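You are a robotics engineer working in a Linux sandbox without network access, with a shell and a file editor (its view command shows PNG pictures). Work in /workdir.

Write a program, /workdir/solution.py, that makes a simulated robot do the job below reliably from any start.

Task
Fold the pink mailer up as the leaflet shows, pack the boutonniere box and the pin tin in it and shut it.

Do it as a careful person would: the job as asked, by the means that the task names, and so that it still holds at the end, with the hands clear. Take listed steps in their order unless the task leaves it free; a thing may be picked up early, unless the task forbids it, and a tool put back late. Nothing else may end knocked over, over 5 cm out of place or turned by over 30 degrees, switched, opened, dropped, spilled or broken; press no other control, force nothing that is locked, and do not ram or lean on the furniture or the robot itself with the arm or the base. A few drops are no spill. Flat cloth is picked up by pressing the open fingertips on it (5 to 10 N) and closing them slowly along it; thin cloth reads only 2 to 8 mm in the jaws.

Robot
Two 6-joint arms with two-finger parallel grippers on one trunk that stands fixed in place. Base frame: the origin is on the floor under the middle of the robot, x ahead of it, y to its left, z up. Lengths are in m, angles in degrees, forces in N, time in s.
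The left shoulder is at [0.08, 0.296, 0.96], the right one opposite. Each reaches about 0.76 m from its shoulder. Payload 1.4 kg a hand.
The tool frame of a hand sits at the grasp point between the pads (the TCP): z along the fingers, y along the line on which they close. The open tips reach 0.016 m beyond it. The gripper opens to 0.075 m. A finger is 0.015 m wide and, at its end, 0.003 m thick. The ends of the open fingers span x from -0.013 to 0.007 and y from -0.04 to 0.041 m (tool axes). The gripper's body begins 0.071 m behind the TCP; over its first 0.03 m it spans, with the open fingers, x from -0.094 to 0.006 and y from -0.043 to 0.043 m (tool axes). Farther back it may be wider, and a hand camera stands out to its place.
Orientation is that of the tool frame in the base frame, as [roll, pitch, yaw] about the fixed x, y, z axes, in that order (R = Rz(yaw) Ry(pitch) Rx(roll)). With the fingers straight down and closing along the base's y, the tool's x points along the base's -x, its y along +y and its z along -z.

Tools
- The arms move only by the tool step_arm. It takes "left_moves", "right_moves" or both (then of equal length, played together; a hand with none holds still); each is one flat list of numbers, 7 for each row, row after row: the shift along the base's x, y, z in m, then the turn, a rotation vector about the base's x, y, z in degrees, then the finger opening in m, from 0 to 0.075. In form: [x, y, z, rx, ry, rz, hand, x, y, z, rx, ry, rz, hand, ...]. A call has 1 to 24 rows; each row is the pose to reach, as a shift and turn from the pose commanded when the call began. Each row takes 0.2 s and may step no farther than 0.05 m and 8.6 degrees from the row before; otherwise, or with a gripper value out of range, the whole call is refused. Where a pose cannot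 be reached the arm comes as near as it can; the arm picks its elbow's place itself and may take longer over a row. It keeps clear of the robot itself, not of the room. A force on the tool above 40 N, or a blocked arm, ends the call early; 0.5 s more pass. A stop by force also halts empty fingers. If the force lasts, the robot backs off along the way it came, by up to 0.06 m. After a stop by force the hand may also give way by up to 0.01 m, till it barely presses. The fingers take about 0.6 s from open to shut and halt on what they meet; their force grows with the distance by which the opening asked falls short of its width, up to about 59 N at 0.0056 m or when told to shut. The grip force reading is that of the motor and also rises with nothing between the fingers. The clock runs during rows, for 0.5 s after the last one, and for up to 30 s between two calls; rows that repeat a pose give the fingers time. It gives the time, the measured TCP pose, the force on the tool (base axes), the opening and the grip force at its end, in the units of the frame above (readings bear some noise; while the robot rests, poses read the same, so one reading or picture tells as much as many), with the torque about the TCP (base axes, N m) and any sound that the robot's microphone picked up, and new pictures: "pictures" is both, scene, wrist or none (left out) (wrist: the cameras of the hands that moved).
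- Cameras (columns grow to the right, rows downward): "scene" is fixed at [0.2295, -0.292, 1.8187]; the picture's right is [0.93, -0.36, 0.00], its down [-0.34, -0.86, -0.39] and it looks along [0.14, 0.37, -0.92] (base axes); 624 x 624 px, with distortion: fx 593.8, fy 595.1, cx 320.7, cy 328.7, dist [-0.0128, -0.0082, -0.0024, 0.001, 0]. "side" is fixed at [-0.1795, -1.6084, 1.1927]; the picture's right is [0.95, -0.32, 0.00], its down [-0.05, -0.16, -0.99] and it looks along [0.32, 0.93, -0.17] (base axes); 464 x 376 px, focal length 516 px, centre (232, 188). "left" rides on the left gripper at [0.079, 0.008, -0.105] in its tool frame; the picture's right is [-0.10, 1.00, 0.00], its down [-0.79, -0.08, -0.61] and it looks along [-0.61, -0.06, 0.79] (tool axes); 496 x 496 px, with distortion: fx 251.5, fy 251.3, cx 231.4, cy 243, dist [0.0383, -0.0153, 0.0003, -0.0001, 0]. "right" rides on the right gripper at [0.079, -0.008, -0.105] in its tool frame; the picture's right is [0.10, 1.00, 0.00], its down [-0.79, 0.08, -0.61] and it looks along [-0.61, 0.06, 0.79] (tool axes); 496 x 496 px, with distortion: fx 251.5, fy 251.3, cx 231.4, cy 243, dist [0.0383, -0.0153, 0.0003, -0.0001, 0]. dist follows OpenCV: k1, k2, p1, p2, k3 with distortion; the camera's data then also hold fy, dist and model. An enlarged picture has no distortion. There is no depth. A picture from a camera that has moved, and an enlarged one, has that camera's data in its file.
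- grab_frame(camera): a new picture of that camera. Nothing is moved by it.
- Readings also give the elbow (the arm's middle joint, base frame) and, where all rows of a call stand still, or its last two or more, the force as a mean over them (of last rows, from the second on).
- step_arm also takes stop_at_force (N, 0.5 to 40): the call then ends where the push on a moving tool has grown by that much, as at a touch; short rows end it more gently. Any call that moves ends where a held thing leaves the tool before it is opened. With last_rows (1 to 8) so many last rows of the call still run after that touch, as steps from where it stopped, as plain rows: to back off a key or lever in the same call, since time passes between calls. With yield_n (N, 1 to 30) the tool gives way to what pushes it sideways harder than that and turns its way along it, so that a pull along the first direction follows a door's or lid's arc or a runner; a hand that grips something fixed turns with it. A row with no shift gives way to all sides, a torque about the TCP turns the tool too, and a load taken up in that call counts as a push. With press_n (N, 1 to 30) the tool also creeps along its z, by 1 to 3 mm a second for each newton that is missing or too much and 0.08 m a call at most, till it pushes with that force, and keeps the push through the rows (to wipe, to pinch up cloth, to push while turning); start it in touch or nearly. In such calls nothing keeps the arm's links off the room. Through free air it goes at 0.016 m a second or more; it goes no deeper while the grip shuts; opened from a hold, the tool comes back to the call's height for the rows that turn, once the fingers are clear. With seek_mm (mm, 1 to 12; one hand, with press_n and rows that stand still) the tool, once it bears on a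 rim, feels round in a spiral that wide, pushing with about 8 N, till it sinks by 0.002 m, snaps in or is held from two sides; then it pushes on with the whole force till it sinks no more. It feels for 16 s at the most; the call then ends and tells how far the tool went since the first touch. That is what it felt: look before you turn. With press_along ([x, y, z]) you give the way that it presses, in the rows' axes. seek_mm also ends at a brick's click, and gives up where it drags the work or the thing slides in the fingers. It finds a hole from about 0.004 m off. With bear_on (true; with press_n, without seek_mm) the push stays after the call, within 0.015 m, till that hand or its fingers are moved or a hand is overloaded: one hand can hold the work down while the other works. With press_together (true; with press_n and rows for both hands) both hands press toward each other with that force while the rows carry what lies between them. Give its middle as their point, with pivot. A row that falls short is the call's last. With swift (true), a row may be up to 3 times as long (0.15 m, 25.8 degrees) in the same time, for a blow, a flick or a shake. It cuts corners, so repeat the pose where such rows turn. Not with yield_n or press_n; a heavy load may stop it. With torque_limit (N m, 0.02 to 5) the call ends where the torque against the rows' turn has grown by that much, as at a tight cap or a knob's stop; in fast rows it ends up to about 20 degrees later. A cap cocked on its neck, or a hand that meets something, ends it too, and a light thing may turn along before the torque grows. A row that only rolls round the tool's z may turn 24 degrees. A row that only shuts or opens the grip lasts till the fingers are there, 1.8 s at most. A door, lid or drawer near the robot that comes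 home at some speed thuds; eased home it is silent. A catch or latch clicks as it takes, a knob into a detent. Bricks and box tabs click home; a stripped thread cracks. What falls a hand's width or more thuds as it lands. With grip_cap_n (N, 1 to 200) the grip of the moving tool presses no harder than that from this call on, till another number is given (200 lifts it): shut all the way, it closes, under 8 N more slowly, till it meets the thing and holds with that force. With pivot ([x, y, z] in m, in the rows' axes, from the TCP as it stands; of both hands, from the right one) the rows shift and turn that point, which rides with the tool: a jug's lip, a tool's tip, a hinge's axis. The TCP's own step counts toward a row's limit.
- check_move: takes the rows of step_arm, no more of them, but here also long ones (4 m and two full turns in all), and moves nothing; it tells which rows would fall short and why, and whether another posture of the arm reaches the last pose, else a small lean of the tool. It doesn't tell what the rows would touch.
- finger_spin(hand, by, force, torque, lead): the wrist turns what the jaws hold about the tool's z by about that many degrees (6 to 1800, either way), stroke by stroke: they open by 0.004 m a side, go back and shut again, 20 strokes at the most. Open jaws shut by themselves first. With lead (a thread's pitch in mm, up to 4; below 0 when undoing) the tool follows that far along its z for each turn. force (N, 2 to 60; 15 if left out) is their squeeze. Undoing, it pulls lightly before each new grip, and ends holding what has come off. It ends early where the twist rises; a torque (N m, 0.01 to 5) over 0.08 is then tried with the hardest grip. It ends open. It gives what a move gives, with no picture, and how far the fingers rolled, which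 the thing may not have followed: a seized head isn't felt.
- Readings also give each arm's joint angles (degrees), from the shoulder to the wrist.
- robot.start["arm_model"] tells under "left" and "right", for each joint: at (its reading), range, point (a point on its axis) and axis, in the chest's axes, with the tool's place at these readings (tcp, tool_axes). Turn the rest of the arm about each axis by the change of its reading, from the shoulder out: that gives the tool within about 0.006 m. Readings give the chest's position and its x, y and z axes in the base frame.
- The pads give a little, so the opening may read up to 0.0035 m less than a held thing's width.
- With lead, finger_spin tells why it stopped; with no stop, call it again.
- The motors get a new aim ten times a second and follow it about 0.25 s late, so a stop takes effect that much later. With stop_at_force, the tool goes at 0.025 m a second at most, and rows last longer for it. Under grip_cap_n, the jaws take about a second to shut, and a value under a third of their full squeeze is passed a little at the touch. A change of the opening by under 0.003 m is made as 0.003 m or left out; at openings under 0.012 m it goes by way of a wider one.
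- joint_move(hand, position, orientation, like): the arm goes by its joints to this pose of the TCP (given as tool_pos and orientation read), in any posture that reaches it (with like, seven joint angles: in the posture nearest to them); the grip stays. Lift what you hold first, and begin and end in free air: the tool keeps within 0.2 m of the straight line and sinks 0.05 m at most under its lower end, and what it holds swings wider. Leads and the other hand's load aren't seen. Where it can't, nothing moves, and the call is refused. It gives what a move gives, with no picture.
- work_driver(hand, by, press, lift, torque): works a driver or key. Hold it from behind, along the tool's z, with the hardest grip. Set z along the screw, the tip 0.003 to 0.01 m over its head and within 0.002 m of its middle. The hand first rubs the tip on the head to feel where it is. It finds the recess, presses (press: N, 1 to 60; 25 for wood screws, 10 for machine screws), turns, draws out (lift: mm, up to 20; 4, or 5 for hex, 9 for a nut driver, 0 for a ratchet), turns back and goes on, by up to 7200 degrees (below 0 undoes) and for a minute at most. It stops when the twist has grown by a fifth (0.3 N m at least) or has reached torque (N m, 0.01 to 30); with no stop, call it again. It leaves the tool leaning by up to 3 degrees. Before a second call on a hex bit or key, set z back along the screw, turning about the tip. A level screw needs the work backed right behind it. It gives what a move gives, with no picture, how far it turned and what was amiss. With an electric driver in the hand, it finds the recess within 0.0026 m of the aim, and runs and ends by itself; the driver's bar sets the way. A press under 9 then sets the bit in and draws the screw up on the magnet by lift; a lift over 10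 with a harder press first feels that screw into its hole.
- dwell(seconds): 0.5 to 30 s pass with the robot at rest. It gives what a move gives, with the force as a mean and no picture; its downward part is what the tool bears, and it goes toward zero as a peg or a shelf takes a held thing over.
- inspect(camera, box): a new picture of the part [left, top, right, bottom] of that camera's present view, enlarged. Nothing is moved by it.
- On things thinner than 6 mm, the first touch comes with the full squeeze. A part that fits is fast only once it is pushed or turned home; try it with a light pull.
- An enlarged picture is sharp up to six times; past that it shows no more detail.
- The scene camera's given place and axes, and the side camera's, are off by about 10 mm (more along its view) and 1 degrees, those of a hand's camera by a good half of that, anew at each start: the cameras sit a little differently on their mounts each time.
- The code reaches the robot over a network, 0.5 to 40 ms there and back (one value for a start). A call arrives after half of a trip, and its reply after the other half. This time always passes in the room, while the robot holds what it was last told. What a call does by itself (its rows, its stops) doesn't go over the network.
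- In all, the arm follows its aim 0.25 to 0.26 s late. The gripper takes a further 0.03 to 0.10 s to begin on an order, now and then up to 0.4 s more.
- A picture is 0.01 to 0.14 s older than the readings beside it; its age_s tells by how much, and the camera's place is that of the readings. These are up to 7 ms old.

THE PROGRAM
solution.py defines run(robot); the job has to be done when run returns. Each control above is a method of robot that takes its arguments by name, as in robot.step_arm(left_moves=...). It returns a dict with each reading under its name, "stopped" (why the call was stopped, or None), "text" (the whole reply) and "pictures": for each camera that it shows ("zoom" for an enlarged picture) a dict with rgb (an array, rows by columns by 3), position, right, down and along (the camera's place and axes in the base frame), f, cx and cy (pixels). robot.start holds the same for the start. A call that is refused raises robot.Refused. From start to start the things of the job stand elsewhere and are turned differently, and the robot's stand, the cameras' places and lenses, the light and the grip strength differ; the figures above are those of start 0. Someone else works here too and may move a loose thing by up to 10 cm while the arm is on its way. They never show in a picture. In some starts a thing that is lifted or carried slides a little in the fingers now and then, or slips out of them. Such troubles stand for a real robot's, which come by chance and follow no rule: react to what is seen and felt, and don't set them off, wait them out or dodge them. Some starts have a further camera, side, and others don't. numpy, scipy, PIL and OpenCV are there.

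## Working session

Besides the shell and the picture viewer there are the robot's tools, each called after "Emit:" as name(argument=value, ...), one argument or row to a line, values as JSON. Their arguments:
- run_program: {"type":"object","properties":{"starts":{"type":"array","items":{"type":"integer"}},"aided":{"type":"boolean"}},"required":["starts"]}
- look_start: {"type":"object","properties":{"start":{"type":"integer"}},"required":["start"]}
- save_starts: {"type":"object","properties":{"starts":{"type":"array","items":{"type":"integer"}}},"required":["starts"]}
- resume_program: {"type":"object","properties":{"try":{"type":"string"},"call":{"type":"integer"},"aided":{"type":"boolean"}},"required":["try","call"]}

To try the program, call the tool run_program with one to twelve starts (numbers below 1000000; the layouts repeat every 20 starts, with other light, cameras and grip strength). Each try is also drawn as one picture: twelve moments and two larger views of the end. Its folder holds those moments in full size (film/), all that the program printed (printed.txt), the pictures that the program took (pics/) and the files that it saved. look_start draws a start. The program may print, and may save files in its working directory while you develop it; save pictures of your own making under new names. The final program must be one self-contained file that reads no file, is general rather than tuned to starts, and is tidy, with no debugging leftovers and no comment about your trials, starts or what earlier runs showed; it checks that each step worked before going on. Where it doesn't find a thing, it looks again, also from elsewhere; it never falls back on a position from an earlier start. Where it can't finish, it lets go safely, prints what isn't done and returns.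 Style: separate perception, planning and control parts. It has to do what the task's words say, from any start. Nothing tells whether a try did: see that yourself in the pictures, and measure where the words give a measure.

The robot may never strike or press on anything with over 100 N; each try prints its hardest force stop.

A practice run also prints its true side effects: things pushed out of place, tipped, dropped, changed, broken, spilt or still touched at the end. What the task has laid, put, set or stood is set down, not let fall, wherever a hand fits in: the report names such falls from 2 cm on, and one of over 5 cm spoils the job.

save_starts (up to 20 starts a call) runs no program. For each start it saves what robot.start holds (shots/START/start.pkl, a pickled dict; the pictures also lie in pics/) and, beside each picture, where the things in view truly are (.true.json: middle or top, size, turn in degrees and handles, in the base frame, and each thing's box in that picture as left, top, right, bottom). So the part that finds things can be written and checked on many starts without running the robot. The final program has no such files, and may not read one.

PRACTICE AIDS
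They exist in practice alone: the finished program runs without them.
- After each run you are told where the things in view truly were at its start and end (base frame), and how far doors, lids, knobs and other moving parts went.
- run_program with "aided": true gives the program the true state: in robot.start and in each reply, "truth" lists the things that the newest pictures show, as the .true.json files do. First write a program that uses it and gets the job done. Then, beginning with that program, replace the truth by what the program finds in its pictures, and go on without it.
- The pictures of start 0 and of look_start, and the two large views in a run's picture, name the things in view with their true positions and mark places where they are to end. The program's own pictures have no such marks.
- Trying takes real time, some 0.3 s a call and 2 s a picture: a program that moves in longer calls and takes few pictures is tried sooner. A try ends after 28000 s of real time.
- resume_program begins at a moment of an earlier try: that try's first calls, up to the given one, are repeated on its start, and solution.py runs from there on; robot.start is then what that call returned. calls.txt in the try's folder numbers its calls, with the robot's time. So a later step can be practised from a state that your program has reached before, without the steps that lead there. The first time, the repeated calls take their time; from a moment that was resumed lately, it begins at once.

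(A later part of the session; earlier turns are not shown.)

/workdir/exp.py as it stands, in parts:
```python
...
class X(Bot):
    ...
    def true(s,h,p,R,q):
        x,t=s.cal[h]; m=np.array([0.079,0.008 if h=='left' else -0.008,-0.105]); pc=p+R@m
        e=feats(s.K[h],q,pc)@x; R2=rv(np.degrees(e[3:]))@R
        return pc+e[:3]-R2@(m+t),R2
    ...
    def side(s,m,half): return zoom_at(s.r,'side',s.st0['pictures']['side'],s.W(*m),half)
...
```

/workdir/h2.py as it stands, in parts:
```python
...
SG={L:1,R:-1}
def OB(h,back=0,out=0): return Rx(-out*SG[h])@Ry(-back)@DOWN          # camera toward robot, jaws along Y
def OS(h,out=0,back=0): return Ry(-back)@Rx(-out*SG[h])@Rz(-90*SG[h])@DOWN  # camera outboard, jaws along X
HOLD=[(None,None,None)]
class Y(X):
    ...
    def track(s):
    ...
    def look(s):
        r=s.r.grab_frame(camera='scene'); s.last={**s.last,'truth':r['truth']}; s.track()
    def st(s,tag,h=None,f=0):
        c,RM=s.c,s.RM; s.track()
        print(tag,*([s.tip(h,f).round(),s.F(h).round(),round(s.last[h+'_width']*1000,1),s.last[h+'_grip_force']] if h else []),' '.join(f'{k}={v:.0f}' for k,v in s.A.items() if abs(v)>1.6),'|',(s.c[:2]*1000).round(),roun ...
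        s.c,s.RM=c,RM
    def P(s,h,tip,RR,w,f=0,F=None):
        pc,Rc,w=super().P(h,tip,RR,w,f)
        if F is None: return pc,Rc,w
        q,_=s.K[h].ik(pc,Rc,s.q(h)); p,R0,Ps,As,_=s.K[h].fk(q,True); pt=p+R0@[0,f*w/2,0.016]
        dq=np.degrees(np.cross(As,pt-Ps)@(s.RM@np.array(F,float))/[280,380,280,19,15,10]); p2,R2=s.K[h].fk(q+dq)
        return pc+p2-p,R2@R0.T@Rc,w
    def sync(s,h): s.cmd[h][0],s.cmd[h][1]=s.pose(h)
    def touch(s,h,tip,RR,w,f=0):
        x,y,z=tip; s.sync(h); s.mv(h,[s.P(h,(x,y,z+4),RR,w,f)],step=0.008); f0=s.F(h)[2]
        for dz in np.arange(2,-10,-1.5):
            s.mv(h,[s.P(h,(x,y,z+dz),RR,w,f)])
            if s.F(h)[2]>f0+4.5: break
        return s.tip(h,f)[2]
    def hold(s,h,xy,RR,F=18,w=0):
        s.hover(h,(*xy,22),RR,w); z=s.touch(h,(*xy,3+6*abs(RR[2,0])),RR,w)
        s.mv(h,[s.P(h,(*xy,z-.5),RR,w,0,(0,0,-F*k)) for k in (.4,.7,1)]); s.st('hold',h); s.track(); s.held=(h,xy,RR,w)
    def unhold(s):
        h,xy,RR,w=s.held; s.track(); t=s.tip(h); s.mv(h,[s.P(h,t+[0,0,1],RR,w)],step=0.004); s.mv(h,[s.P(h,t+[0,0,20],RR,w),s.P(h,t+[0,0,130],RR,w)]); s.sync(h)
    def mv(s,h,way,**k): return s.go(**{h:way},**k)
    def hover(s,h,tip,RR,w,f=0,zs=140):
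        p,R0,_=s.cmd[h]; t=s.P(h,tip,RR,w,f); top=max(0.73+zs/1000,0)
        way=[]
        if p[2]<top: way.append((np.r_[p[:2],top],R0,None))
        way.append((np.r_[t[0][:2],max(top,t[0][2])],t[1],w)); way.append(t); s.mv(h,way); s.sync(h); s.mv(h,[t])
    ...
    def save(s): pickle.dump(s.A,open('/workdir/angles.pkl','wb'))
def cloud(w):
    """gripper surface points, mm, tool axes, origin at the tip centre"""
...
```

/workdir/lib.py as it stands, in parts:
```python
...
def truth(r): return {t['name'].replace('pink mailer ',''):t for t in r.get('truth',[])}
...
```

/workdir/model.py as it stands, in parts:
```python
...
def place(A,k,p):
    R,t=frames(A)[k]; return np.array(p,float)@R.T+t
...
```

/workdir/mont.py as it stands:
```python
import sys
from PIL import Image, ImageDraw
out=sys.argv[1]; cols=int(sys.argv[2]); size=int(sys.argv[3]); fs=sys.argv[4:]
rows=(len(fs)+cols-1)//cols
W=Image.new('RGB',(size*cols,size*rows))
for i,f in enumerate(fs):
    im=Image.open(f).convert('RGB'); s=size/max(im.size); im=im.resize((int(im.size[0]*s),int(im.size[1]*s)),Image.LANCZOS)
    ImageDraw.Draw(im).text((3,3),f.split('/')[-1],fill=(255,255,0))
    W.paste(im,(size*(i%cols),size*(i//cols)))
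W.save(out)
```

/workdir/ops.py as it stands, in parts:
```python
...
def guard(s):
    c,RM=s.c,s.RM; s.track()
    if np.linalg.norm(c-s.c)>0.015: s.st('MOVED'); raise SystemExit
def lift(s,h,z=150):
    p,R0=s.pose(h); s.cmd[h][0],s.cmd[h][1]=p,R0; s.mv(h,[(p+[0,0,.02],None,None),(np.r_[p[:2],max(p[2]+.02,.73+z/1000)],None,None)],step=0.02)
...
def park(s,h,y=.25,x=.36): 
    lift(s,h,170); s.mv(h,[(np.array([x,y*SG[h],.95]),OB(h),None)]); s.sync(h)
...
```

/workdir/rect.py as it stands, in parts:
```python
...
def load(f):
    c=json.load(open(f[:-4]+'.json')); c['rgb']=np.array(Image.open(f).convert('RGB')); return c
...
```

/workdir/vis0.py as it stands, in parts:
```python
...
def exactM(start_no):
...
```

Emit:
resume_program(
  try="029_start3",
  call=110,
  aided=true,
)

```text
start 3: the program crashed; ended at 174 s after 17 calls; force stops 0; side effects: none; picture: runs/031_start3/film.png
truly, at the start (base frame, m): pink mailer middle [0.357, -0.023, 0.731], turned -95.0 degrees; boutonniere box middle [0.467, -0.245, 0.742], turned 132.0 degrees; pink mailer inside top [0.361, -0.023, 0.733], turned -95.0 degrees; pin tin middle [0.489, 0.353, 0.739], turned 49.0 degrees; pink mailer left wall top middle [0.371, 0.134, 0.731], turned to 0.0 degrees (shut 90.0, open 0.0); pink mailer left inner wall middle [0.374, 0.169, 0.731], turned to 0.0 degrees (shut 90.0, open 0.0); pink mailer left outer wall middle [0.368, 0.098, 0.731], turned to -0.0 degrees (shut 90.0, open 0.0); pink mailer left front ear middle [0.279, 0.095, 0.731], turned to -0.0 degrees (shut 90.0, open 0.0); pink mailer left back ear middle [0.454, 0.079, 0.731], turned to 0.0 degrees (shut 90.0, open 0.0); short cream rose middle [0.336, 0.383, 0.808], turned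 -90.0 degrees; short cream rose middle [0.246, 0.383, 0.808], turned -90.0 degrees; pink mailer front wall middle [0.269, -0.015, 0.731], turned to 0.0 degrees (shut 90.0, open 0.0); pink mailer left lid wing middle [0.542, 0.062, 0.731], turned to 0.0 degrees (shut 90.0, open 0.0); pink mailer back wall middle [0.446, -0.031, 0.731], turned to -0.0 degrees (shut 90.0, open 0.0); short red rose middle [0.336, 0.459, 0.808], turned -90.0 degrees; pink mailer lid middle [0.533, -0.038, 0.731], turned to -0.0 degrees (shut 90.0, open 0.0)
truly, at the end (base frame, m): pink mailer middle [0.391, -0.011, 0.731], turned -95.0 degrees; boutonniere box middle [0.469, -0.245, 0.742], turned 131.0 degrees; pink mailer inside top [0.395, -0.011, 0.733], turned -95.0 degrees; pin tin middle [0.489, 0.353, 0.739], turned 49.0 degrees; pink mailer back wall middle [0.453, -0.017, 0.764], turned to 80.1 degrees (shut 90.0, open 0.0); pink mailer front wall middle [0.303, -0.002, 0.739], turned to 12.8 degrees (shut 90.0, open 0.0); pink mailer lid middle [0.467, -0.018, 0.85], turned to 0.7 degrees (shut 90.0, open 0.0); pink mailer left back ear middle [0.467, 0.092, 0.761], turned to -9.1 degrees (shut 90.0, open 0.0); pink mailer left outer wall middle [0.402, 0.11, 0.732], turned to 0.0 degrees (shut 90.0, open 0.0); pink mailer right back ear middle [0.446, -0.126, 0.761], turned to -9.1 degrees (shut 90.0, open 0.0); pink mailer right outer wall middle [0.379, -0.131, 0.732], turned to 0.0 degrees (shut 90.0, open 0.0); pink mailer left lid wing middle [0.466, 0.081, 0.852], turned to 25.8 degrees (shut 90.0, open 0.0); pink mailer right lid wing middle [0.457, -0.119, 0.85], turned to 0.0 degrees (shut 90.0, open 0.0); pink mailer left front ear middle [0.315, 0.107, 0.738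], turned to 0.0 degrees (shut 90.0, open 0.0); pink mailer right front ear middle [0.294, -0.112, 0.739], turned to 1.2 degrees (shut 90.0, open 0.0); pink mailer left wall top middle [0.406, 0.145, 0.732], turned to 0.0 degrees (shut 90.0, open 0.0)
truly, parts that move: pink mailer left wall top turns from 90 (shut) to 0 (open) degrees: 0 at the start, 0 to 0 on the way, 0 at the end; pink mailer left inner wall turns from 90 (shut) to 0 (open) degrees: 0 at the start, 0 to 0 on the way, 0 at the end; pink mailer left outer wall turns from 90 (shut) to 0 (open) degrees: -0 at the start, -0 to 0.2 on the way, 0 at the end; pink mailer left front ear turns from 90 (shut) to 0 (open) degrees: -0 at the start, -0 to -0 on the way, 0 at the end; pink mailer left back ear turns from 90 (shut) to 0 (open) degrees: 0 at the start, -9.1 to 0 on the way, -9.1 at the end; pink mailer front wall turns from 90 (shut) to 0 (open) degrees: 0 at the start, 0 to 12.8 on the way, 12.8 at the end; pink mailer left lid wing turns from 90 (shut) to 0 (open) degrees: 0 at the start, 0 to 25.8 on the way, 25.8 at the end; pink mailer back wall turns from 90 (shut) to 0 (open) degrees: -0 at the start, -0 to 84.7 on the way, 80.1 at the end
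slid [-4. -5.  5.] [-4. -3.  6.] 59.7 0.1 lBE=-9 F=13 lW=26 B=80 rI=12 rBE=-9 | [391. -11.] -5.5
[ 0.00572069  0.0054666  -0.00038989]
unloaded [ 0.  1. 39.] [ 1. -0. -1.] 60.0 0.1 lBE=-9 F=13 lW=26 B=80 rI=12 rBE=-9 | [391. -11.] -5.5
Traceback (most recent call last):
  File "solution.py", line 7, in run
    assert b.c[0]>.395
           ^^^^^^^^^^^
AssertionError
```

```bash
cd /workdir
cat > lay.py <<'E'
from h2 import *
import glob,json
LAY=[]
for sn in range(20):
    T={}
    for f in glob.glob(f'/workdir/shots/{sn}/pics/*.true.json'):
        for t in json.load(open(f))['things']: T[t['name']]=t
    c,RM=exactM(sn); LAY.append((c,RM,T.get('boutonniere box'),T.get('pin tin')))
st0=pickle.load(open('/workdir/shots/0/start.pkl','rb')); KK={h:Kin(st0,h) for h in (L,R)}
def reach(h,c,RM,tip,RR,w=0,f=0,q=None):
    Rw=RM@RR; p=c+RM@np.array(tip)/1000-Rw@[0,f*w/2,.016]; K=KK[h]
    if q is None:
        az=np.degrees(np.arctan2(p[1]-.296*SG[h],p[0]-.08)); q=np.array([-az,50,70,60,90,0.])
    q,e=K.ik(p,Rw,q)
    C=p+Rw@[0,0,.016]+cloud(w*1000)@Rw.T/1000; m=(C[:,2]>.82)&(C[:,2]<.90)
    return e<1e-3 and q[2]>20 and (not m.any() or C[m,0].min()>.155),q
if __name__=='__main__':
    print(KK[L].lim.T,KK[L].q0)
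    for sn,(c,RM,bx,tn) in enumerate(LAY):
        loc=lambda t:(RM.T@(np.array(t['centre'])-c)*1000)[:2].round() if t else None
        out=''
        for s in (1,-1):
          for h in (L,R):
            ok=[bk for bk in (0,15,30,45) if all(reach(h,c,RM,(175,63*s,0),Rx(a*s)@OB(h,bk),.075,-s)[0] for a in (0,30))]
            out+=f' {"lr"[s<0]}W/{h[0]}:{ok[0] if ok else "-":>2}'
        print(sn,c[:2].round(3),round(np.degrees(np.arctan2(RM[1,0],RM[0,0]))),'box',loc(bx),bx and round((bx['yaw']-np.degrees(np.arctan2(RM[1,0],RM[0,0])))%180),'tin',loc(tn),out)
E
python3 lay.py
```

```text
[[-148.  -88.    2.  -88.    2. -118.]
 [ 173.  118.  175.   88.  178.  118.]] [ 11.12   7.04 105.8   66.72  90.11  10.82]
0 [0.404 0.147] -26 box [ 287. -207.] 48 tin [-194.  161.]  lW/l:30 lW/r: - rW/l:15 rW/r: -
1 [0.412 0.027] 37 box [  50. -320.] 42 tin [314. 251.]  lW/l:30 lW/r:45 rW/l: - rW/r:45
2 [0.298 0.032] -7 box [ 185. -196.] 139 tin [114. 300.]  lW/l:15 lW/r:45 rW/l:30 rW/r:15
3 [ 0.357 -0.023] -5 box [ 129. -212.] 137 tin [ 98. 386.]  lW/l:30 lW/r:45 rW/l:45 rW/r:30
4 [0.299 0.078] -5 box [ 111. -230.] 65 tin [262. 197.]  lW/l: 0 lW/r: - rW/l:15 rW/r:30
5 [0.301 0.092] -5 box [ 209. -198.] 144 tin [-38. 300.]  lW/l: 0 lW/r: - rW/l:15 rW/r:30
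6 [0.438 0.139] 33 box [ -86. -271.] 138 tin [206. 242.]  lW/l:15 lW/r: - rW/l:45 rW/r: -
7 [0.299 0.095] -25 box [ 167. -188.] 72 tin [ 92. 351.]  lW/l: 0 lW/r: - rW/l:15 rW/r:30
8 [ 0.296 -0.077] -3 box [ 161. -210.] 93 tin [187. 390.]  lW/l:30 lW/r:15 rW/l:45 rW/r: 0
9 [0.3   0.096] -4 box [ 150. -263.] 19 tin [-39. 277.]  lW/l: 0 lW/r: - rW/l:15 rW/r:30
10 [0.317 0.058] -26 box [  74. -328.] 120 tin [ 54. 296.]  lW/l:15 lW/r: - rW/l:15 rW/r:15
11 [0.31  0.022] -14 box [ 215. -236.] 131 tin [166. 304.]  lW/l:15 lW/r:30 rW/l:30 rW/r:15
12 [0.422 0.149] -25 box [ 208. -227.] 36 tin [-81. 254.]  lW/l:30 lW/r: - rW/l:30 rW/r: -
13 [ 0.393 -0.077] 26 box [ -32. -278.] 166 tin [384. 332.]  lW/l:45 lW/r:30 rW/l: - rW/r:30
14 [0.443 0.188] -1 box [ 149. -285.] 176 tin [176. 221.]  lW/l:30 lW/r: - rW/l:30 rW/r: -
15 [0.259 0.01 ] 13 box [ 198. -264.] 115 tin [209. 243.]  lW/l: 0 lW/r:30 rW/l:15 rW/r:15
16 [0.337 0.03 ] 9 box [ 106. -322.] 24 tin [184. 272.]  lW/l:15 lW/r:45 rW/l:30 rW/r:30
17 [0.244 0.007] 11 box [ 173. -216.] 126 tin [287. 251.]  lW/l: 0 lW/r:30 rW/l:15 rW/r:15
18 [0.278 0.032] -9 box [ 246. -176.] 74 tin [-86. 322.]  lW/l:15 lW/r:30 rW/l:15 rW/r:15
19 [0.387 0.118] -33 box [ 311. -177.] 157 tin [-124.  168.]  lW/l:30 lW/r: - rW/l:15 rW/r: -
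```

```bash
cd /workdir; cat >> ops.py <<'E'
def things(s):
    for k,v in truth(s.last).items():
        if k in ('boutonniere box','pin tin'): s.T[k]=v
def movebox(s,h,to,yaw):
    s.look(); things(s); B=s.T['boutonniere box']; loc=lambda p: s.RM.T@(np.r_[p[:2],.73]-s.c)*1000
    p=loc(B['centre']); O=lambda y: s.RM.T@Ry(-15)@Rz((y+90)%180-90)@DOWN
    s.hover(h,p+[0,0,45],O(B['yaw']),.075); s.mv(h,[s.P(h,p+[0,0,8],O(B['yaw']),.075)],step=.01); s.mv(h,[(None,None,0.03)]+HOLD*4,grip_cap_n=15)
    q=loc(np.array(to)); s.mv(h,[s.P(h,p+[0,0,50],O(B['yaw']),.03),s.P(h,q+[0,0,50],O(yaw),.03)],step=.02); s.mv(h,[s.P(h,q+[0,0,8.5],O(yaw),.03)],step=.01)
    s.mv(h,[(None,None,.075)]+HOLD*2,grip_cap_n=200); lift(s,h)
E
cat > solution.py <<'E'
import sys,os; sys.path.insert(0,'/workdir')
from ops import *
def run(robot):
    b=Y(robot); b.look(); lift(b,R); b.hover(R,(-20,-200,150),OB(R),.075)
    movebox(b,R,(.54,-.22),-45)
    b.hover(R,(-20,-160,150),OB(R,15,25),0); b.look()
    t=25; RR=OS(L,0,t); w=.05; f=int(-np.sign(RR[0,1]))
    b.hold(R,(0,-140),OB(R,15,25))
    T=lambda p: b.P(L,p,RR,w,f)
    y=25
    b.hover(L,(-130,y,25),RR,w,f); b.mv(L,[T((-130,y,4.5)),T((-113,y,4.5))],step=0.005,pictures='wrist'); b.st('under',L,f)
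    ax=np.array([np.sin(np.radians(t)),0,-np.cos(np.radians(t))])
    arc=lambda a: np.array([-56.4-61*np.cos(np.radians(a)),y,61*np.sin(np.radians(a))])+ax*np.interp(a,[15,60],[12,20])
    for A in ((20,25,30,35),(40,50,60),(70,80,90,100),(110,120,130),(135,140),(145,)):
        b.mv(L,[T(arc(a)) for a in A],step=0.01,pictures='wrist'); b.st(A[-1],L,f)
    b.side((0,0,50),60); b.last=robot.dwell(seconds=6)
    b.mv(L,[T(arc(a)) for a in range(140,50,-10)],step=0.015,pictures='wrist'); b.st('rest',L,f); lift(b,L,120); b.side((0,0,50),70)
    b.save()
E
```

```text
(no output)
```

Emit:
resume_program(
  try="031_start3",
  call=127,
  aided=true,
)

```text
start 3: the program ran to its end; ended at 229 s after 38 calls; force stops 0; side effects: mailer right side is still touched; picture: runs/032_start3/film.png
truly, at the start (base frame, m): pink mailer middle [0.357, -0.023, 0.731], turned -95.0 degrees; boutonniere box middle [0.467, -0.245, 0.742], turned 132.0 degrees; pink mailer inside top [0.361, -0.023, 0.733], turned -95.0 degrees; pin tin middle [0.489, 0.353, 0.739], turned 49.0 degrees; pink mailer left wall top middle [0.371, 0.134, 0.731], turned to 0.0 degrees (shut 90.0, open 0.0); pink mailer left inner wall middle [0.374, 0.169, 0.731], turned to 0.0 degrees (shut 90.0, open 0.0); pink mailer left outer wall middle [0.368, 0.098, 0.731], turned to -0.0 degrees (shut 90.0, open 0.0); pink mailer left front ear middle [0.279, 0.095, 0.731], turned to -0.0 degrees (shut 90.0, open 0.0); pink mailer left back ear middle [0.454, 0.079, 0.731], turned to 0.0 degrees (shut 90.0, open 0.0); short cream rose middle [0.336, 0.383, 0.808], turned -90.0 degrees; short cream rose middle [0.246, 0.383, 0.808], turned -90.0 degrees; pink mailer front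 wall middle [0.269, -0.015, 0.731], turned to 0.0 degrees (shut 90.0, open 0.0); pink mailer left lid wing middle [0.542, 0.062, 0.731], turned to 0.0 degrees (shut 90.0, open 0.0); pink mailer back wall middle [0.446, -0.031, 0.731], turned to -0.0 degrees (shut 90.0, open 0.0); short red rose middle [0.336, 0.459, 0.808], turned -90.0 degrees; pink mailer lid middle [0.533, -0.038, 0.731], turned to -0.0 degrees (shut 90.0, open 0.0)
truly, at the end (base frame, m): pink mailer middle [0.466, -0.038, 0.731], turned -124.0 degrees; boutonniere box middle [0.538, -0.22, 0.742], turned 133.0 degrees; pink mailer inside top [0.47, -0.04, 0.733], turned -124.0 degrees; pin tin middle [0.489, 0.353, 0.739], turned 49.0 degrees; pink mailer right wall top middle [0.379, -0.168, 0.731], turned to 1.0 degrees (shut 90.0, open 0.0); pink mailer right outer wall middle [0.399, -0.138, 0.731], turned to -0.1 degrees (shut 90.0, open 0.0); pink mailer right inner wall middle [0.359, -0.196, 0.738], turned to 11.7 degrees (shut 90.0, open 0.0); pink mailer right back ear middle [0.46, -0.166, 0.761], turned to -9.1 degrees (shut 90.0, open 0.0); pink mailer right front ear middle [0.334, -0.081, 0.742], turned to 0.5 degrees (shut 90.0, open 0.0); pink mailer front wall middle [0.394, 0.011, 0.742], turned to 19.8 degrees (shut 90.0, open 0.0); pink mailer right lid wing middle [0.476, -0.166, 0.849], turned to 0.0 degrees (shut 90.0, open 0.0); pink mailer back wall middle [0.519, -0.073, 0.764], turned to 78.7 degrees (shut 90.0, open 0.0); pink mailer left front ear middle [0.457, 0.102, 0.742], turned to 0.0 degrees (shut 90.0, open 0.0); pink mailer lid middle [0.532, -0.082, 0.849], turned to 0.4 degrees (shut 90.0, open 0.0); pink mailer left outer wall middle [0.534, 0.063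, 0.732], turned to 0.5 degrees (shut 90.0, open 0.0); pink mailer left lid wing middle [0.579, 0.005, 0.851], turned to 25.7 degrees (shut 90.0, open 0.0)
truly, parts that move: pink mailer left wall top turns from 90 (shut) to 0 (open) degrees: 0 at the start, -0.1 to 0 on the way, -0.1 at the end; pink mailer left inner wall turns from 90 (shut) to 0 (open) degrees: 0 at the start, 0 to 0 on the way, 0 at the end; pink mailer left outer wall turns from 90 (shut) to 0 (open) degrees: -0 at the start, -0 to 0.5 on the way, 0.5 at the end; pink mailer left front ear turns from 90 (shut) to 0 (open) degrees: -0 at the start, -0 to -0 on the way, 0 at the end; pink mailer left back ear turns from 90 (shut) to 0 (open) degrees: 0 at the start, -9.1 to 0 on the way, -9.1 at the end; pink mailer front wall turns from 90 (shut) to 0 (open) degrees: 0 at the start, 0 to 42.9 on the way, 19.8 at the end; pink mailer left lid wing turns from 90 (shut) to 0 (open) degrees: 0 at the start, 0 to 25.8 on the way, 25.7 at the end; pink mailer back wall turns from 90 (shut) to 0 (open) degrees: -0 at the start, -0 to 84.7 on the way, 78.7 at the end
hold [  -2. -142.    3.] [ 0. -3. 22.] 0.0 40.6 lBE=-9 F=13 lW=26 B=79 rI=12 rBE=-9 | [391. -10.] -6.0
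under [-113.   25.    5.] [-1.  2.  1.] 50.1 0.2 lBE=-9 F=13 lW=26 B=79 rI=12 rBE=-9 | [391. -10.] -6.0
35 [-108.   25.   18.] [-5.  1. -2.] 50.1 1.4 lBE=-9 F=25 lW=26 B=79 rI=12 rBE=-9 | [392.  -9.] -6.6
60 [-105.   24.   31.] [-4.  2. -1.] 50.4 2.2 lBE=-9 F=32 lW=26 B=79 rI=12 rBE=-9 rO=3 | [405. -11.] -10.8
100 [-99.  17.  39.] [-5.  2. -0.] 50.1 1.3 lBE=-9 F=43 lW=26 B=79 rI=12 rBE=-9 rO=3 | [432. -18.] -20.3
130 [-107.   15.   27.] [-8.  3.  3.] 50.4 1.7 lBE=-9 F=33 lW=26 B=79 rI=12 rBE=-9 | [457. -31.] -29.7
140 [-111.   15.   19.] [-8.  2.  2.] 50.1 1.2 lBE=-9 F=25 lW=26 B=79 rI=12 rBE=-9 | [463. -35.] -32.5
145 [-112.   14.   15.] [-8.  3.  4.] 50.4 1.9 lBE=-9 F=21 lW=26 B=79 rI=12 rBE=-9 | [466. -37.] -33.8
rest [-159.  -33.   35.] [0. 1. 0.] 50.1 0.1 lBE=-9 F=20 lW=26 B=79 rI=12 rBE=-9 | [466. -38.] -34.0
```

```bash
cd /workdir
sed -n '1,12p' runs/032_start3/calls.txt | tr '\n' ';'; grep -n grab runs/032_start3/calls.txt | tail -4
cat > solution.py <<'E'
import sys,os; sys.path.insert(0,'/workdir')
from ops import *
def run(robot):
    b=Y(robot); b.A.update(F=13); b.look(); lift(b,R); b.hover(R,(-20,-200,150),OB(R),.075)
    movebox(b,R,(.54,-.22),-45)
    b.hover(R,(-20,-160,150),OS(R,30,8),0); b.look()
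    t=25; RR=OS(L,18,t); w=.035; f=int(-np.sign(RR[0,1]))
    b.hold(R,(24,-62),OS(R,32,8),F=24)
    T=lambda p: b.P(L,p,RR,w,f)
    y=68; ax=RR[:,2]; a0=b.A['F']; e=(place({'F':a0},'F',[-121,y,0])[2]-6)/-ax[2]
    arc=lambda a,d=0,e=e: place({'F':a},'F',[-121-d,y,0])+ax*e
    p=arc(a0); print(p,e)
    b.hover(L,p+[-15,0,20],RR,w,f); b.mv(L,[T(p+[-15,0,0]),T(p)],step=0.005,pictures='wrist'); b.st('under',L,f)
    for A in ((20,25,30,35),(40,50,60),(70,80,90,100),(110,120,130),(135,140),(145,)):
        b.mv(L,[T(arc(a,0,e+np.interp(a,[60,110],[0,12]))) for a in A],step=0.01,pictures='wrist'); b.st(A[-1],L,f); guard(b)
    b.side((0,0,50),60); b.last=robot.dwell(seconds=6)
    b.mv(L,[T(arc(a,0,20)) for a in range(140,50,-10)],step=0.015,pictures='wrist'); b.st('rest',L,f); lift(b,L,120); b.side((0,0,50),70)
    b.save()
E
```

```text
1 1.2 s step_arm;2 1.2 s grab_frame;3 3.7 s step_arm;4 4.5 s step_arm;5 5.4 s step_arm;6 6.1 s step_arm;7 6.8 s step_arm;8 7.9 s step_arm;9 9.4 s step_arm;10 11.2 s step_arm;11 12.2 s step_arm;12 13.5 s step_arm;127:127 173.6 s grab_frame
128:128 173.6 s grab_frame
132:132 179.2 s grab_frame
143:143 196.0 s grab_frame
```

Emit:
resume_program(
  try="031_start3",
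  call=127,
  aided=true,
)

```text
start 3: the program ran to its end; ended at 232 s after 38 calls; force stops 1, the hardest at 42 N; side effects: mailer is still touched; picture: runs/033_start3/film.png
truly, at the start (base frame, m): pink mailer middle [0.357, -0.023, 0.731], turned -95.0 degrees; boutonniere box middle [0.467, -0.245, 0.742], turned 132.0 degrees; pink mailer inside top [0.361, -0.023, 0.733], turned -95.0 degrees; pin tin middle [0.489, 0.353, 0.739], turned 49.0 degrees; pink mailer left wall top middle [0.371, 0.134, 0.731], turned to 0.0 degrees (shut 90.0, open 0.0); pink mailer left inner wall middle [0.374, 0.169, 0.731], turned to 0.0 degrees (shut 90.0, open 0.0); pink mailer left outer wall middle [0.368, 0.098, 0.731], turned to -0.0 degrees (shut 90.0, open 0.0); pink mailer left front ear middle [0.279, 0.095, 0.731], turned to -0.0 degrees (shut 90.0, open 0.0); pink mailer left back ear middle [0.454, 0.079, 0.731], turned to 0.0 degrees (shut 90.0, open 0.0); short cream rose middle [0.336, 0.383, 0.808], turned -90.0 degrees; short cream rose middle [0.246, 0.383, 0.808], turned -90.0 degrees; pink mailer front wall middle [0.269, -0.015, 0.731], turned to 0.0 degrees (shut 90.0, open 0.0); pink mailer left lid wing middle [0.542, 0.062, 0.731], turned to 0.0 degrees (shut 90.0, open 0.0); pink mailer back wall middle [0.446, -0.031, 0.731], turned to -0.0 degrees (shut 90.0, open 0.0); short red rose middle [0.336, 0.459, 0.808], turned -90.0 degrees; pink mailer lid middle [0.533, -0.038, 0.731], turned to -0.0 degrees (shut 90.0, open 0.0)
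truly, at the end (base frame, m): pink mailer middle [0.404, -0.006, 0.731], turned -103.0 degrees; boutonniere box middle [0.538, -0.22, 0.742], turned 134.0 degrees; pink mailer inside top [0.408, -0.007, 0.733], turned -103.0 degrees; pin tin middle [0.489, 0.353, 0.739], turned 49.0 degrees; pink mailer right outer wall middle [0.376, -0.123, 0.732], turned to 0.3 degrees (shut 90.0, open 0.0); pink mailer right back ear middle [0.444, -0.128, 0.761], turned to -9.1 degrees (shut 90.0, open 0.0); pink mailer back wall middle [0.466, -0.02, 0.763], turned to 77.6 degrees (shut 90.0, open 0.0); pink mailer right wall top middle [0.368, -0.158, 0.732], turned to 0.7 degrees (shut 90.0, open 0.0); pink mailer left front ear middle [0.346, 0.121, 0.74], turned to 0.0 degrees (shut 90.0, open 0.0); pink mailer right front ear middle [0.295, -0.093, 0.741], turned to 1.1 degrees (shut 90.0, open 0.0); pink mailer right lid wing middle [0.461, -0.123, 0.849], turned to 0.0 degrees (shut 90.0, open 0.0); pink mailer right inner wall middle [0.36, -0.192, 0.739], turned to 11.7 degrees (shut 90.0, open 0.0); pink mailer front wall middle [0.319, 0.014, 0.741], turned to 16.7 degrees (shut 90.0, open 0.0); pink mailer lid middle [0.484, -0.025, 0.849], turned to 0.4 degrees (shut 90.0, open 0.0); pink mailer left outer wall middle [0.432, 0.112, 0.732], turned to -0.0 degrees (shut 90.0, open 0.0); pink mailer left lid wing middle [0.497, 0.074, 0.851], turned to 25.7 degrees (shut 90.0, open 0.0)
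truly, parts that move: pink mailer left wall top turns from 90 (shut) to 0 (open) degrees: 0 at the start, 0 to 0 on the way, 0 at the end; pink mailer left inner wall turns from 90 (shut) to 0 (open) degrees: 0 at the start, 0 to 0 on the way, 0 at the end; pink mailer left outer wall turns from 90 (shut) to 0 (open) degrees: -0 at the start, -0 to -0 on the way, -0 at the end; pink mailer left front ear turns from 90 (shut) to 0 (open) degrees: -0 at the start, -0 to -0 on the way, 0 at the end; pink mailer left back ear turns from 90 (shut) to 0 (open) degrees: 0 at the start, -9.1 to 0 on the way, -9.1 at the end; pink mailer front wall turns from 90 (shut) to 0 (open) degrees: 0 at the start, 0 to 22.7 on the way, 16.7 at the end; pink mailer left lid wing turns from 90 (shut) to 0 (open) degrees: 0 at the start, 0 to 25.8 on the way, 25.7 at the end; pink mailer back wall turns from 90 (shut) to 0 (open) degrees: -0 at the start, -0 to 80.1 on the way, 77.6 at the end
hold [ 20. -65.   2.] [-2. -2. 26.] 0.0 41.8 lBE=-9 F=13 lW=26 B=79 rI=12 rBE=-9 | [390. -10.] -6.0
[-115.83362435   65.00669579    6.        ] 9.686535907486508
NOTE stopped in row 9 (left hand): the force on the tool passed its limit at 42 N (the readings are from after the stop); the commanded pose is now the measured one
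under [-131.   66.    5.] [-5.  2. 12.] 35.1 0.1 lBE=-9 F=13 lW=26 B=78 rI=12 rBE=-9 | [392.  -9.] -5.8
35 [-114.   66.   25.] [-1.  1. -2.] 35.1 1.0 lBE=-9 F=23 lW=26 B=78 rI=12 rBE=-9 | [393.  -8.] -6.7
60 [-105.   53.   45.] [ 0. -1. -0.] 35.1 0.0 lBE=-9 F=17 lW=26 B=78 rI=12 rBE=-9 | [404.  -6.] -13.4
100 [-38.  63.  49.] [-2. -0. -0.] 35.1 0.1 lBE=-9 F=17 lW=26 B=78 rI=12 rBE=-9 | [404.  -6.] -13.4
130 [-4. 62. 35.] [-2.  1.  1.] 35.1 0.0 lBE=-9 F=17 lW=26 B=78 rI=12 rBE=-9 | [404.  -6.] -13.4
140 [ 2. 63. 25.] [-3.  1.  0.] 35.1 0.1 lBE=-9 F=17 lW=26 B=78 rI=12 rBE=-9 | [404.  -6.] -13.4
145 [ 4. 64. 20.] [-1.  0.  1.] 35.1 0.0 lBE=-9 F=17 lW=26 B=78 rI=12 rBE=-9 | [404.  -6.] -13.4
rest [-82.  65.  38.] [ 1. -0. -1.] 35.1 0.1 lBE=-9 F=17 lW=26 B=78 rI=12 rBE=-9 | [404.  -6.] -13.4
```

```bash
cd /workdir; sed -n '152,160p' runs/033_start3/calls.txt; ls runs/033_start3/film runs/033_start3/pics | tr '\n' ' '; cd runs/033_start3/pics; python3 /workdir/mont.py /workdir/v/a.png 3 440 $(ls *left.png *zoom.png | grep -v ^000 | sort | sed -n '1p;2p;7p')
```

```text
152 209.7 s step_arm
153 210.5 s step_arm
154 213.1 s step_arm
155 214.7 s step_arm
156 216.2 s step_arm
157 218.8 s step_arm
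158 220.5 s step_arm
159 221.5 s step_arm
160 222.2 s step_arm
runs/033_start3/film: 00_174s.png 01_174s.png 02_174s.png 03_174s.png 04_179s.png 05_189s.png 06_189s.png 07_199s.png 08_210s.png 09_221s.png 10_221s.png 11_232s.png  runs/033_start3/pics: 157_scene.json 157_scene.png 158_scene.json 158_scene.png 162_scene.json 162_scene.png 174_scene.json 174_scene.png 186_left.json 186_left.png 187_left.json 187_left.png 188_left.json 188_left.png 189_left.json 189_left.png 190_left.json 190_left.png 191_left.json 191_left.png 193_left.json 193_left.png 194_zoom.json 194_zoom.png 196_left.json 196_left.png 198_zoom.json 198_zoom.png 
```

View /workdir/v/a.png

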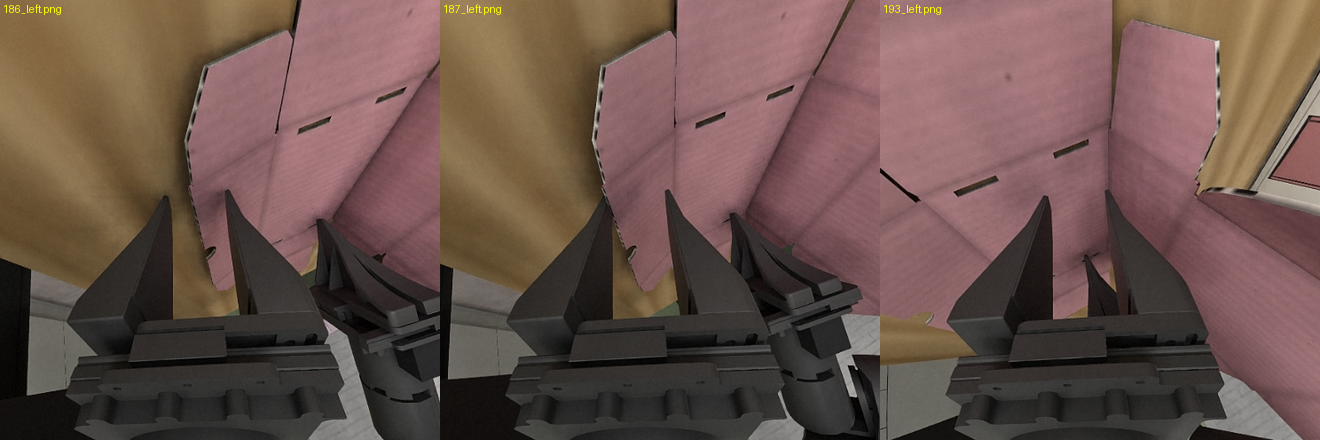

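```bash
cd /workdir
cat >> ops.py <<'E'
def prise2(s,key,h,inner,u,R0,span,up=36,cap=10,F=20,a0=-2.5,t=4):
    u=np.array([*u,0.]); ax=np.cross(u,[0,0,1]); f=-np.sign(R0[:,1]@u); O=lambda a: rv(ax*a)@R0
    s.hover(h,(*inner,35),O(a0),.075,f); z=s.touch(h,(*inner,3+6*abs(R0[2,0])),O(a0),.075,f)
    T=lambda a,w,wc,k=1: (*s.P(h,(*inner,z-.5),O(a),w,f,(0,0,-F*k))[:2],wc)
    s.mv(h,[T(a0,.075,.075,.5),T(a0,.075,.075)])
    s.mv(h,[T(a0,span,span-.008)]+HOLD*4,grip_cap_n=cap); w=s.last[h+'_width']
    s.mv(h,[T(a,w-a*4e-5,span-.014) for a in np.linspace(a0,up,7)[1:]],ang=8.5,pictures='wrist'); s.st(key+' up',h,f); s.last=s.r.dwell(seconds=t)
    s.mv(h,[T(up,.07,.075)]+HOLD+[T(a,.075,.075,k) for a,k in ((up-7,.6),(up-14,.3),(up-20,0))],grip_cap_n=200)
    s.mv(h,[s.P(h,(*inner,z+4),O(up-20),.075,f)],step=0.004); s.mv(h,[s.P(h,(*inner,z+60),O(up-20),.075,f)],step=0.015,pictures='wrist'); s.sync(h); s.track(); s.st('dn')
E
cat > solution.py <<'E'
import sys,os; sys.path.insert(0,'/workdir')
from ops import *
def run(robot):
    b=Y(robot); b.A.update(F=13); b.look(); lift(b,R); b.hover(R,(-20,-200,150),OB(R),.075)
    movebox(b,R,(.54,-.22),-45)
    b.hover(R,(-20,-190,150),OS(R,30,8),0); b.look()
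    prise2(b,'F',L,(-47,50),(-1,0),OS(L,10),.072,up=32)
    b.hover(L,(-110,100,100),OS(L,10,20),.04); b.look()
    t=25; RR=OS(L,18,t); w=.035; f=int(-np.sign(RR[0,1]))
    b.hold(R,(24,-62),OS(R,32,8),F=24)
    T=lambda p: b.P(L,p,RR,w,f)
    y=68; ax=RR[:,2]; a0=b.A['F']; e=(place({'F':a0},'F',[-121,y,0])[2]-10)/-ax[2]
    arc=lambda a,d=0,e=e: place({'F':a},'F',[-121-d,y,0])+ax*e
    p=arc(a0); print(p,e)
    b.hover(L,p+[-15,0,20],RR,w,f); b.mv(L,[T(p+[-15,0,0]),T(p)],step=0.005,pictures='wrist'); b.st('under',L,f)
    for A in ((25,30,35),(40,50,60),(70,80,90,100),(110,120,130),(135,140),(145,)):
        b.mv(L,[T(arc(a,0,e+np.interp(a,[60,110],[0,10]))) for a in A],step=0.01,pictures='wrist'); b.st(A[-1],L,f); guard(b)
    b.side((0,0,50),60); b.last=robot.dwell(seconds=6)
    b.mv(L,[T(arc(a,0,20)) for a in range(140,50,-10)],step=0.015,pictures='wrist'); b.st('rest',L,f); lift(b,L,120); b.side((0,0,50),70)
    b.save()
E
```

```text
(no output)
```

Emit:
resume_program(
  try="031_start3",
  call=127,
  aided=true,
)

```text
start 3: the program ran to its end; ended at 239 s after 45 calls; force stops 0; side effects: mailer is still touched; mailer front is still touched; picture: runs/034_start3/film.png
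truly, at the start (base frame, m): pink mailer middle [0.357, -0.023, 0.731], turned -95.0 degrees; boutonniere box middle [0.467, -0.245, 0.742], turned 132.0 degrees; pink mailer inside top [0.361, -0.023, 0.733], turned -95.0 degrees; pin tin middle [0.489, 0.353, 0.739], turned 49.0 degrees; pink mailer left wall top middle [0.371, 0.134, 0.731], turned to 0.0 degrees (shut 90.0, open 0.0); pink mailer left inner wall middle [0.374, 0.169, 0.731], turned to 0.0 degrees (shut 90.0, open 0.0); pink mailer left outer wall middle [0.368, 0.098, 0.731], turned to -0.0 degrees (shut 90.0, open 0.0); pink mailer left front ear middle [0.279, 0.095, 0.731], turned to -0.0 degrees (shut 90.0, open 0.0); pink mailer left back ear middle [0.454, 0.079, 0.731], turned to 0.0 degrees (shut 90.0, open 0.0); short cream rose middle [0.336, 0.383, 0.808], turned -90.0 degrees; short cream rose middle [0.246, 0.383, 0.808], turned -90.0 degrees; pink mailer front wall middle [0.269, -0.015, 0.731], turned to 0.0 degrees (shut 90.0, open 0.0); pink mailer left lid wing middle [0.542, 0.062, 0.731], turned to 0.0 degrees (shut 90.0, open 0.0); pink mailer back wall middle [0.446, -0.031, 0.731], turned to -0.0 degrees (shut 90.0, open 0.0); short red rose middle [0.336, 0.459, 0.808], turned -90.0 degrees; pink mailer lid middle [0.533, -0.038, 0.731], turned to -0.0 degrees (shut 90.0, open 0.0)
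truly, at the end (base frame, m): pink mailer middle [0.416, -0.008, 0.731], turned -109.0 degrees; boutonniere box middle [0.538, -0.221, 0.742], turned 134.0 degrees; pink mailer inside top [0.419, -0.01, 0.733], turned -109.0 degrees; pin tin middle [0.489, 0.353, 0.739], turned 49.0 degrees; pink mailer right outer wall middle [0.376, -0.122, 0.732], turned to 0.1 degrees (shut 90.0, open 0.0); pink mailer front wall middle [0.344, 0.017, 0.758], turned to 53.9 degrees (shut 90.0, open 0.0); pink mailer left front ear middle [0.381, 0.12, 0.757], turned to 0.0 degrees (shut 90.0, open 0.0); pink mailer right back ear middle [0.446, -0.135, 0.76], turned to -9.1 degrees (shut 90.0, open 0.0); pink mailer back wall middle [0.479, -0.03, 0.762], turned to 70.7 degrees (shut 90.0, open 0.0); pink mailer right wall top middle [0.364, -0.156, 0.732], turned to 0.7 degrees (shut 90.0, open 0.0); pink mailer right front ear middle [0.309, -0.088, 0.757], turned to 1.1 degrees (shut 90.0, open 0.0); pink mailer left outer wall middle [0.455, 0.106, 0.732], turned to 0.0 degrees (shut 90.0, open 0.0); pink mailer right inner wall middle [0.352, -0.189, 0.739], turned to 11.7 degrees (shut 90.0, open 0.0); pink mailer right lid wing middle [0.473, -0.135, 0.845], turned to 0.0 degrees (shut 90.0, open 0.0); pink mailer lid middle [0.506, -0.04, 0.845], turned to 0.0 degrees (shut 90.0, open 0.0); pink mailer left wall top middle [0.467, 0.14, 0.732], turned to 0.0 degrees (shut 90.0, open 0.0)
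truly, parts that move: pink mailer left wall top turns from 90 (shut) to 0 (open) degrees: 0 at the start, 0 to 0 on the way, 0 at the end; pink mailer left inner wall turns from 90 (shut) to 0 (open) degrees: 0 at the start, 0 to 0 on the way, 0 at the end; pink mailer left outer wall turns from 90 (shut) to 0 (open) degrees: -0 at the start, -0 to 0.2 on the way, 0 at the end; pink mailer left front ear turns from 90 (shut) to 0 (open) degrees: -0 at the start, -0 to -0 on the way, 0 at the end; pink mailer left back ear turns from 90 (shut) to 0 (open) degrees: 0 at the start, -9.1 to 0 on the way, -9.1 at the end; pink mailer front wall turns from 90 (shut) to 0 (open) degrees: 0 at the start, 0 to 53.9 on the way, 53.9 at the end; pink mailer left lid wing turns from 90 (shut) to 0 (open) degrees: 0 at the start, 0 to 25.8 on the way, 25.7 at the end; pink mailer back wall turns from 90 (shut) to 0 (open) degrees: -0 at the start, -0 to 80.1 on the way, 70.7 at the end
F up [-55.  52.   4.] [-2. -0. 14.] 60.0 8.7 lBE=-9 F=45 lW=26 B=70 rI=12 rBE=-9 | [392. -11.] -5.8
dn lBE=-9 F=20 lW=26 B=70 rI=12 rBE=-9 | [392. -11.] -5.8
hold [ 18. -67.   2.] [-1. -1. 22.] 0.0 40.5 lBE=-9 F=20 lW=26 B=70 rI=12 rBE=-9 | [393. -11.] -5.8
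[-112.19229707   63.74659362   10.        ] 13.764312183766151
under [-113.   62.    9.] [-1.  1.  0.] 36.6 0.1 lBE=-9 F=20 lW=26 B=70 rI=12 rBE=-9 | [393. -11.] -5.8
35 [-110.   63.   22.] [-1.  0. -2.] 36.6 0.3 lBE=-9 F=27 lW=26 B=70 rI=12 rBE=-9 | [393. -11.] -5.8
60 [-99.  64.  38.] [-0. -0. -2.] 33.9 1.4 lBE=-9 F=43 lW=26 B=70 rI=12 rBE=-9 | [395. -10.] -7.2
100 [-90.  50.  37.] [-8.  3.  3.] 34.2 2.0 lBE=-9 F=54 lW=26 B=71 rI=12 rBE=-9 | [415.  -8.] -19.2
MOVED lBE=-9 F=54 lW=26 B=71 rI=12 rBE=-9 | [415.  -8.] -19.2
```

```bash
cd /workdir/runs/034_start3; python3 /workdir/mont.py /workdir/v/a.png 3 440 $(ls pics/*left.png | sort | tail -2) $(ls film/* | tail -1)
```

```text
(no output)
```

View /workdir/v/a.png

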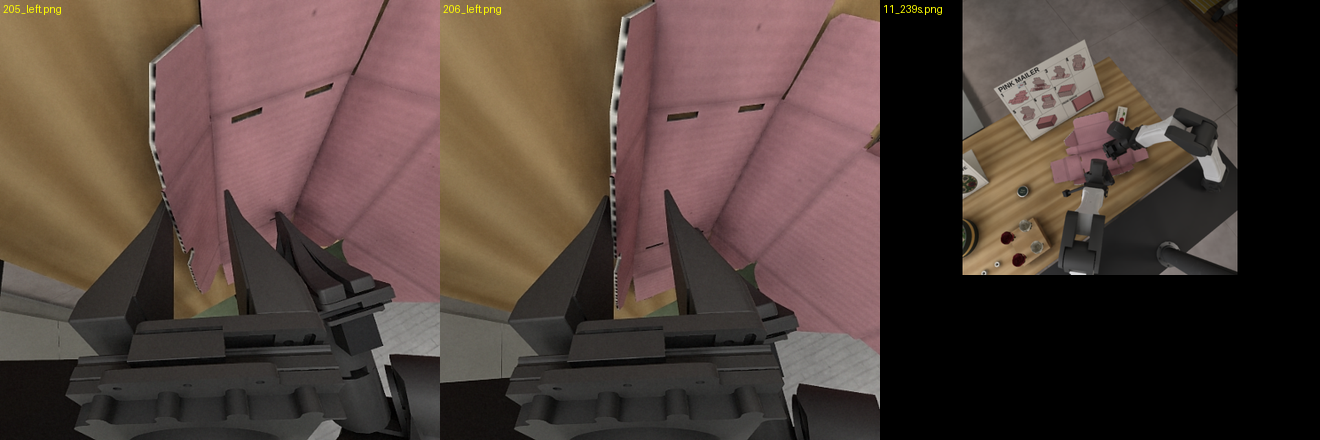

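```bash
cd /workdir
grep -n grab runs/034_start3/calls.txt | tail -3
cat >> ops.py <<'E'
def gripF(s,h,y,top=118,t0=28,out=0):
    a0=s.A['F']; O=lambda t: OS(h,out,t); RR=O(t0); f=int(-np.sign(RR[0,1])); ax=RR[:,2]; w=.03
    e=(place({'F':a0},'F',[-121,y,0])[2]-9)/-ax[2]
    arc=lambda a: place({'F':a},'F',[-121,y,0])+ax*e
    p=arc(a0)+[1,0,0]; T=lambda p,w: s.P(h,p,RR,w,f)
    s.hover(h,p+[-15,0,20],RR,w,f); s.mv(h,[T(p+[-15,0,0],w),T(p,w)],step=0.005,pictures='wrist'); s.st('under',h,f)
    way=[T(arc(a)+[0,0,4],max(0.003,(e*np.tan(np.radians(90-t0-a))+4)/1000)) for a in np.linspace(a0+6,90-t0,7)]
    s.mv(h,way+[(None,None,0)]+HOLD*3,grip_cap_n=8,pictures='wrist'); s.st('closed',h)
    G=lambda a,d: s.P(h,place({'F':a},'F',[-121+d,y,1.5]),O(90-a),0)
    s.G=G; return e
E
cat > solution.py <<'E'
import sys,os; sys.path.insert(0,'/workdir')
from ops import *
def run(robot):
    b=Y(robot); b.A.update(F=20); b.look()
    RR=OB(L,5,50); T=lambda p: b.P(L,p,RR,0)
    arc=lambda a,r=102,y=86:(56.4+r*np.cos(np.radians(a))+7*np.sin(np.radians(a)),y,r*np.sin(np.radians(a))-5*np.cos(np.radians(a)))
    b.hover(L,arc(45,60,190),RR,0,zs=120)
    b.hold(R,(0,-143),OB(R,15,25),F=24)
    b.mv(L,[T(arc(45,60,50))],step=0.015)
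    for A in ((55,70,85,100),(110,120,130),(140,150),(160,),(170,),(180,)):
        b.mv(L,[T(arc(a,60,50)) for a in A],step=0.01,pictures='wrist'); b.st(A[-1],L); guard(b)
    b.side((0,0,50),90); b.last=robot.dwell(seconds=8); b.mv(L,HOLD,pictures='wrist'); b.st('held',L)
    b.mv(L,[T(arc(a,60,50)) for a in range(170,40,-10)]+[T(arc(45,60,190))],step=0.015,pictures='wrist'); b.st('rest',L)
    park(b,L); b.unhold(); b.hover(R,(-130,-60,100),OS(R,0,28),.03); b.look()
    e=gripF(b,R,-40)
    for A in ((70,80,90),(100,110)):
        b.mv(R,[b.G(a,e) for a in A],step=.01,ang=4,grip_cap_n=25,pictures='wrist'); b.st(A[-1],R)
    b.last=robot.dwell(seconds=5); b.mv(R,[b.G(a,e) for a in (100,90)],pictures='wrist'); b.st('90',R); b.side((0,0,50),70)
    b.save()
E
```

```text
132:132 179.2 s grab_frame
143:143 198.4 s grab_frame
159:159 222.3 s grab_frame
```

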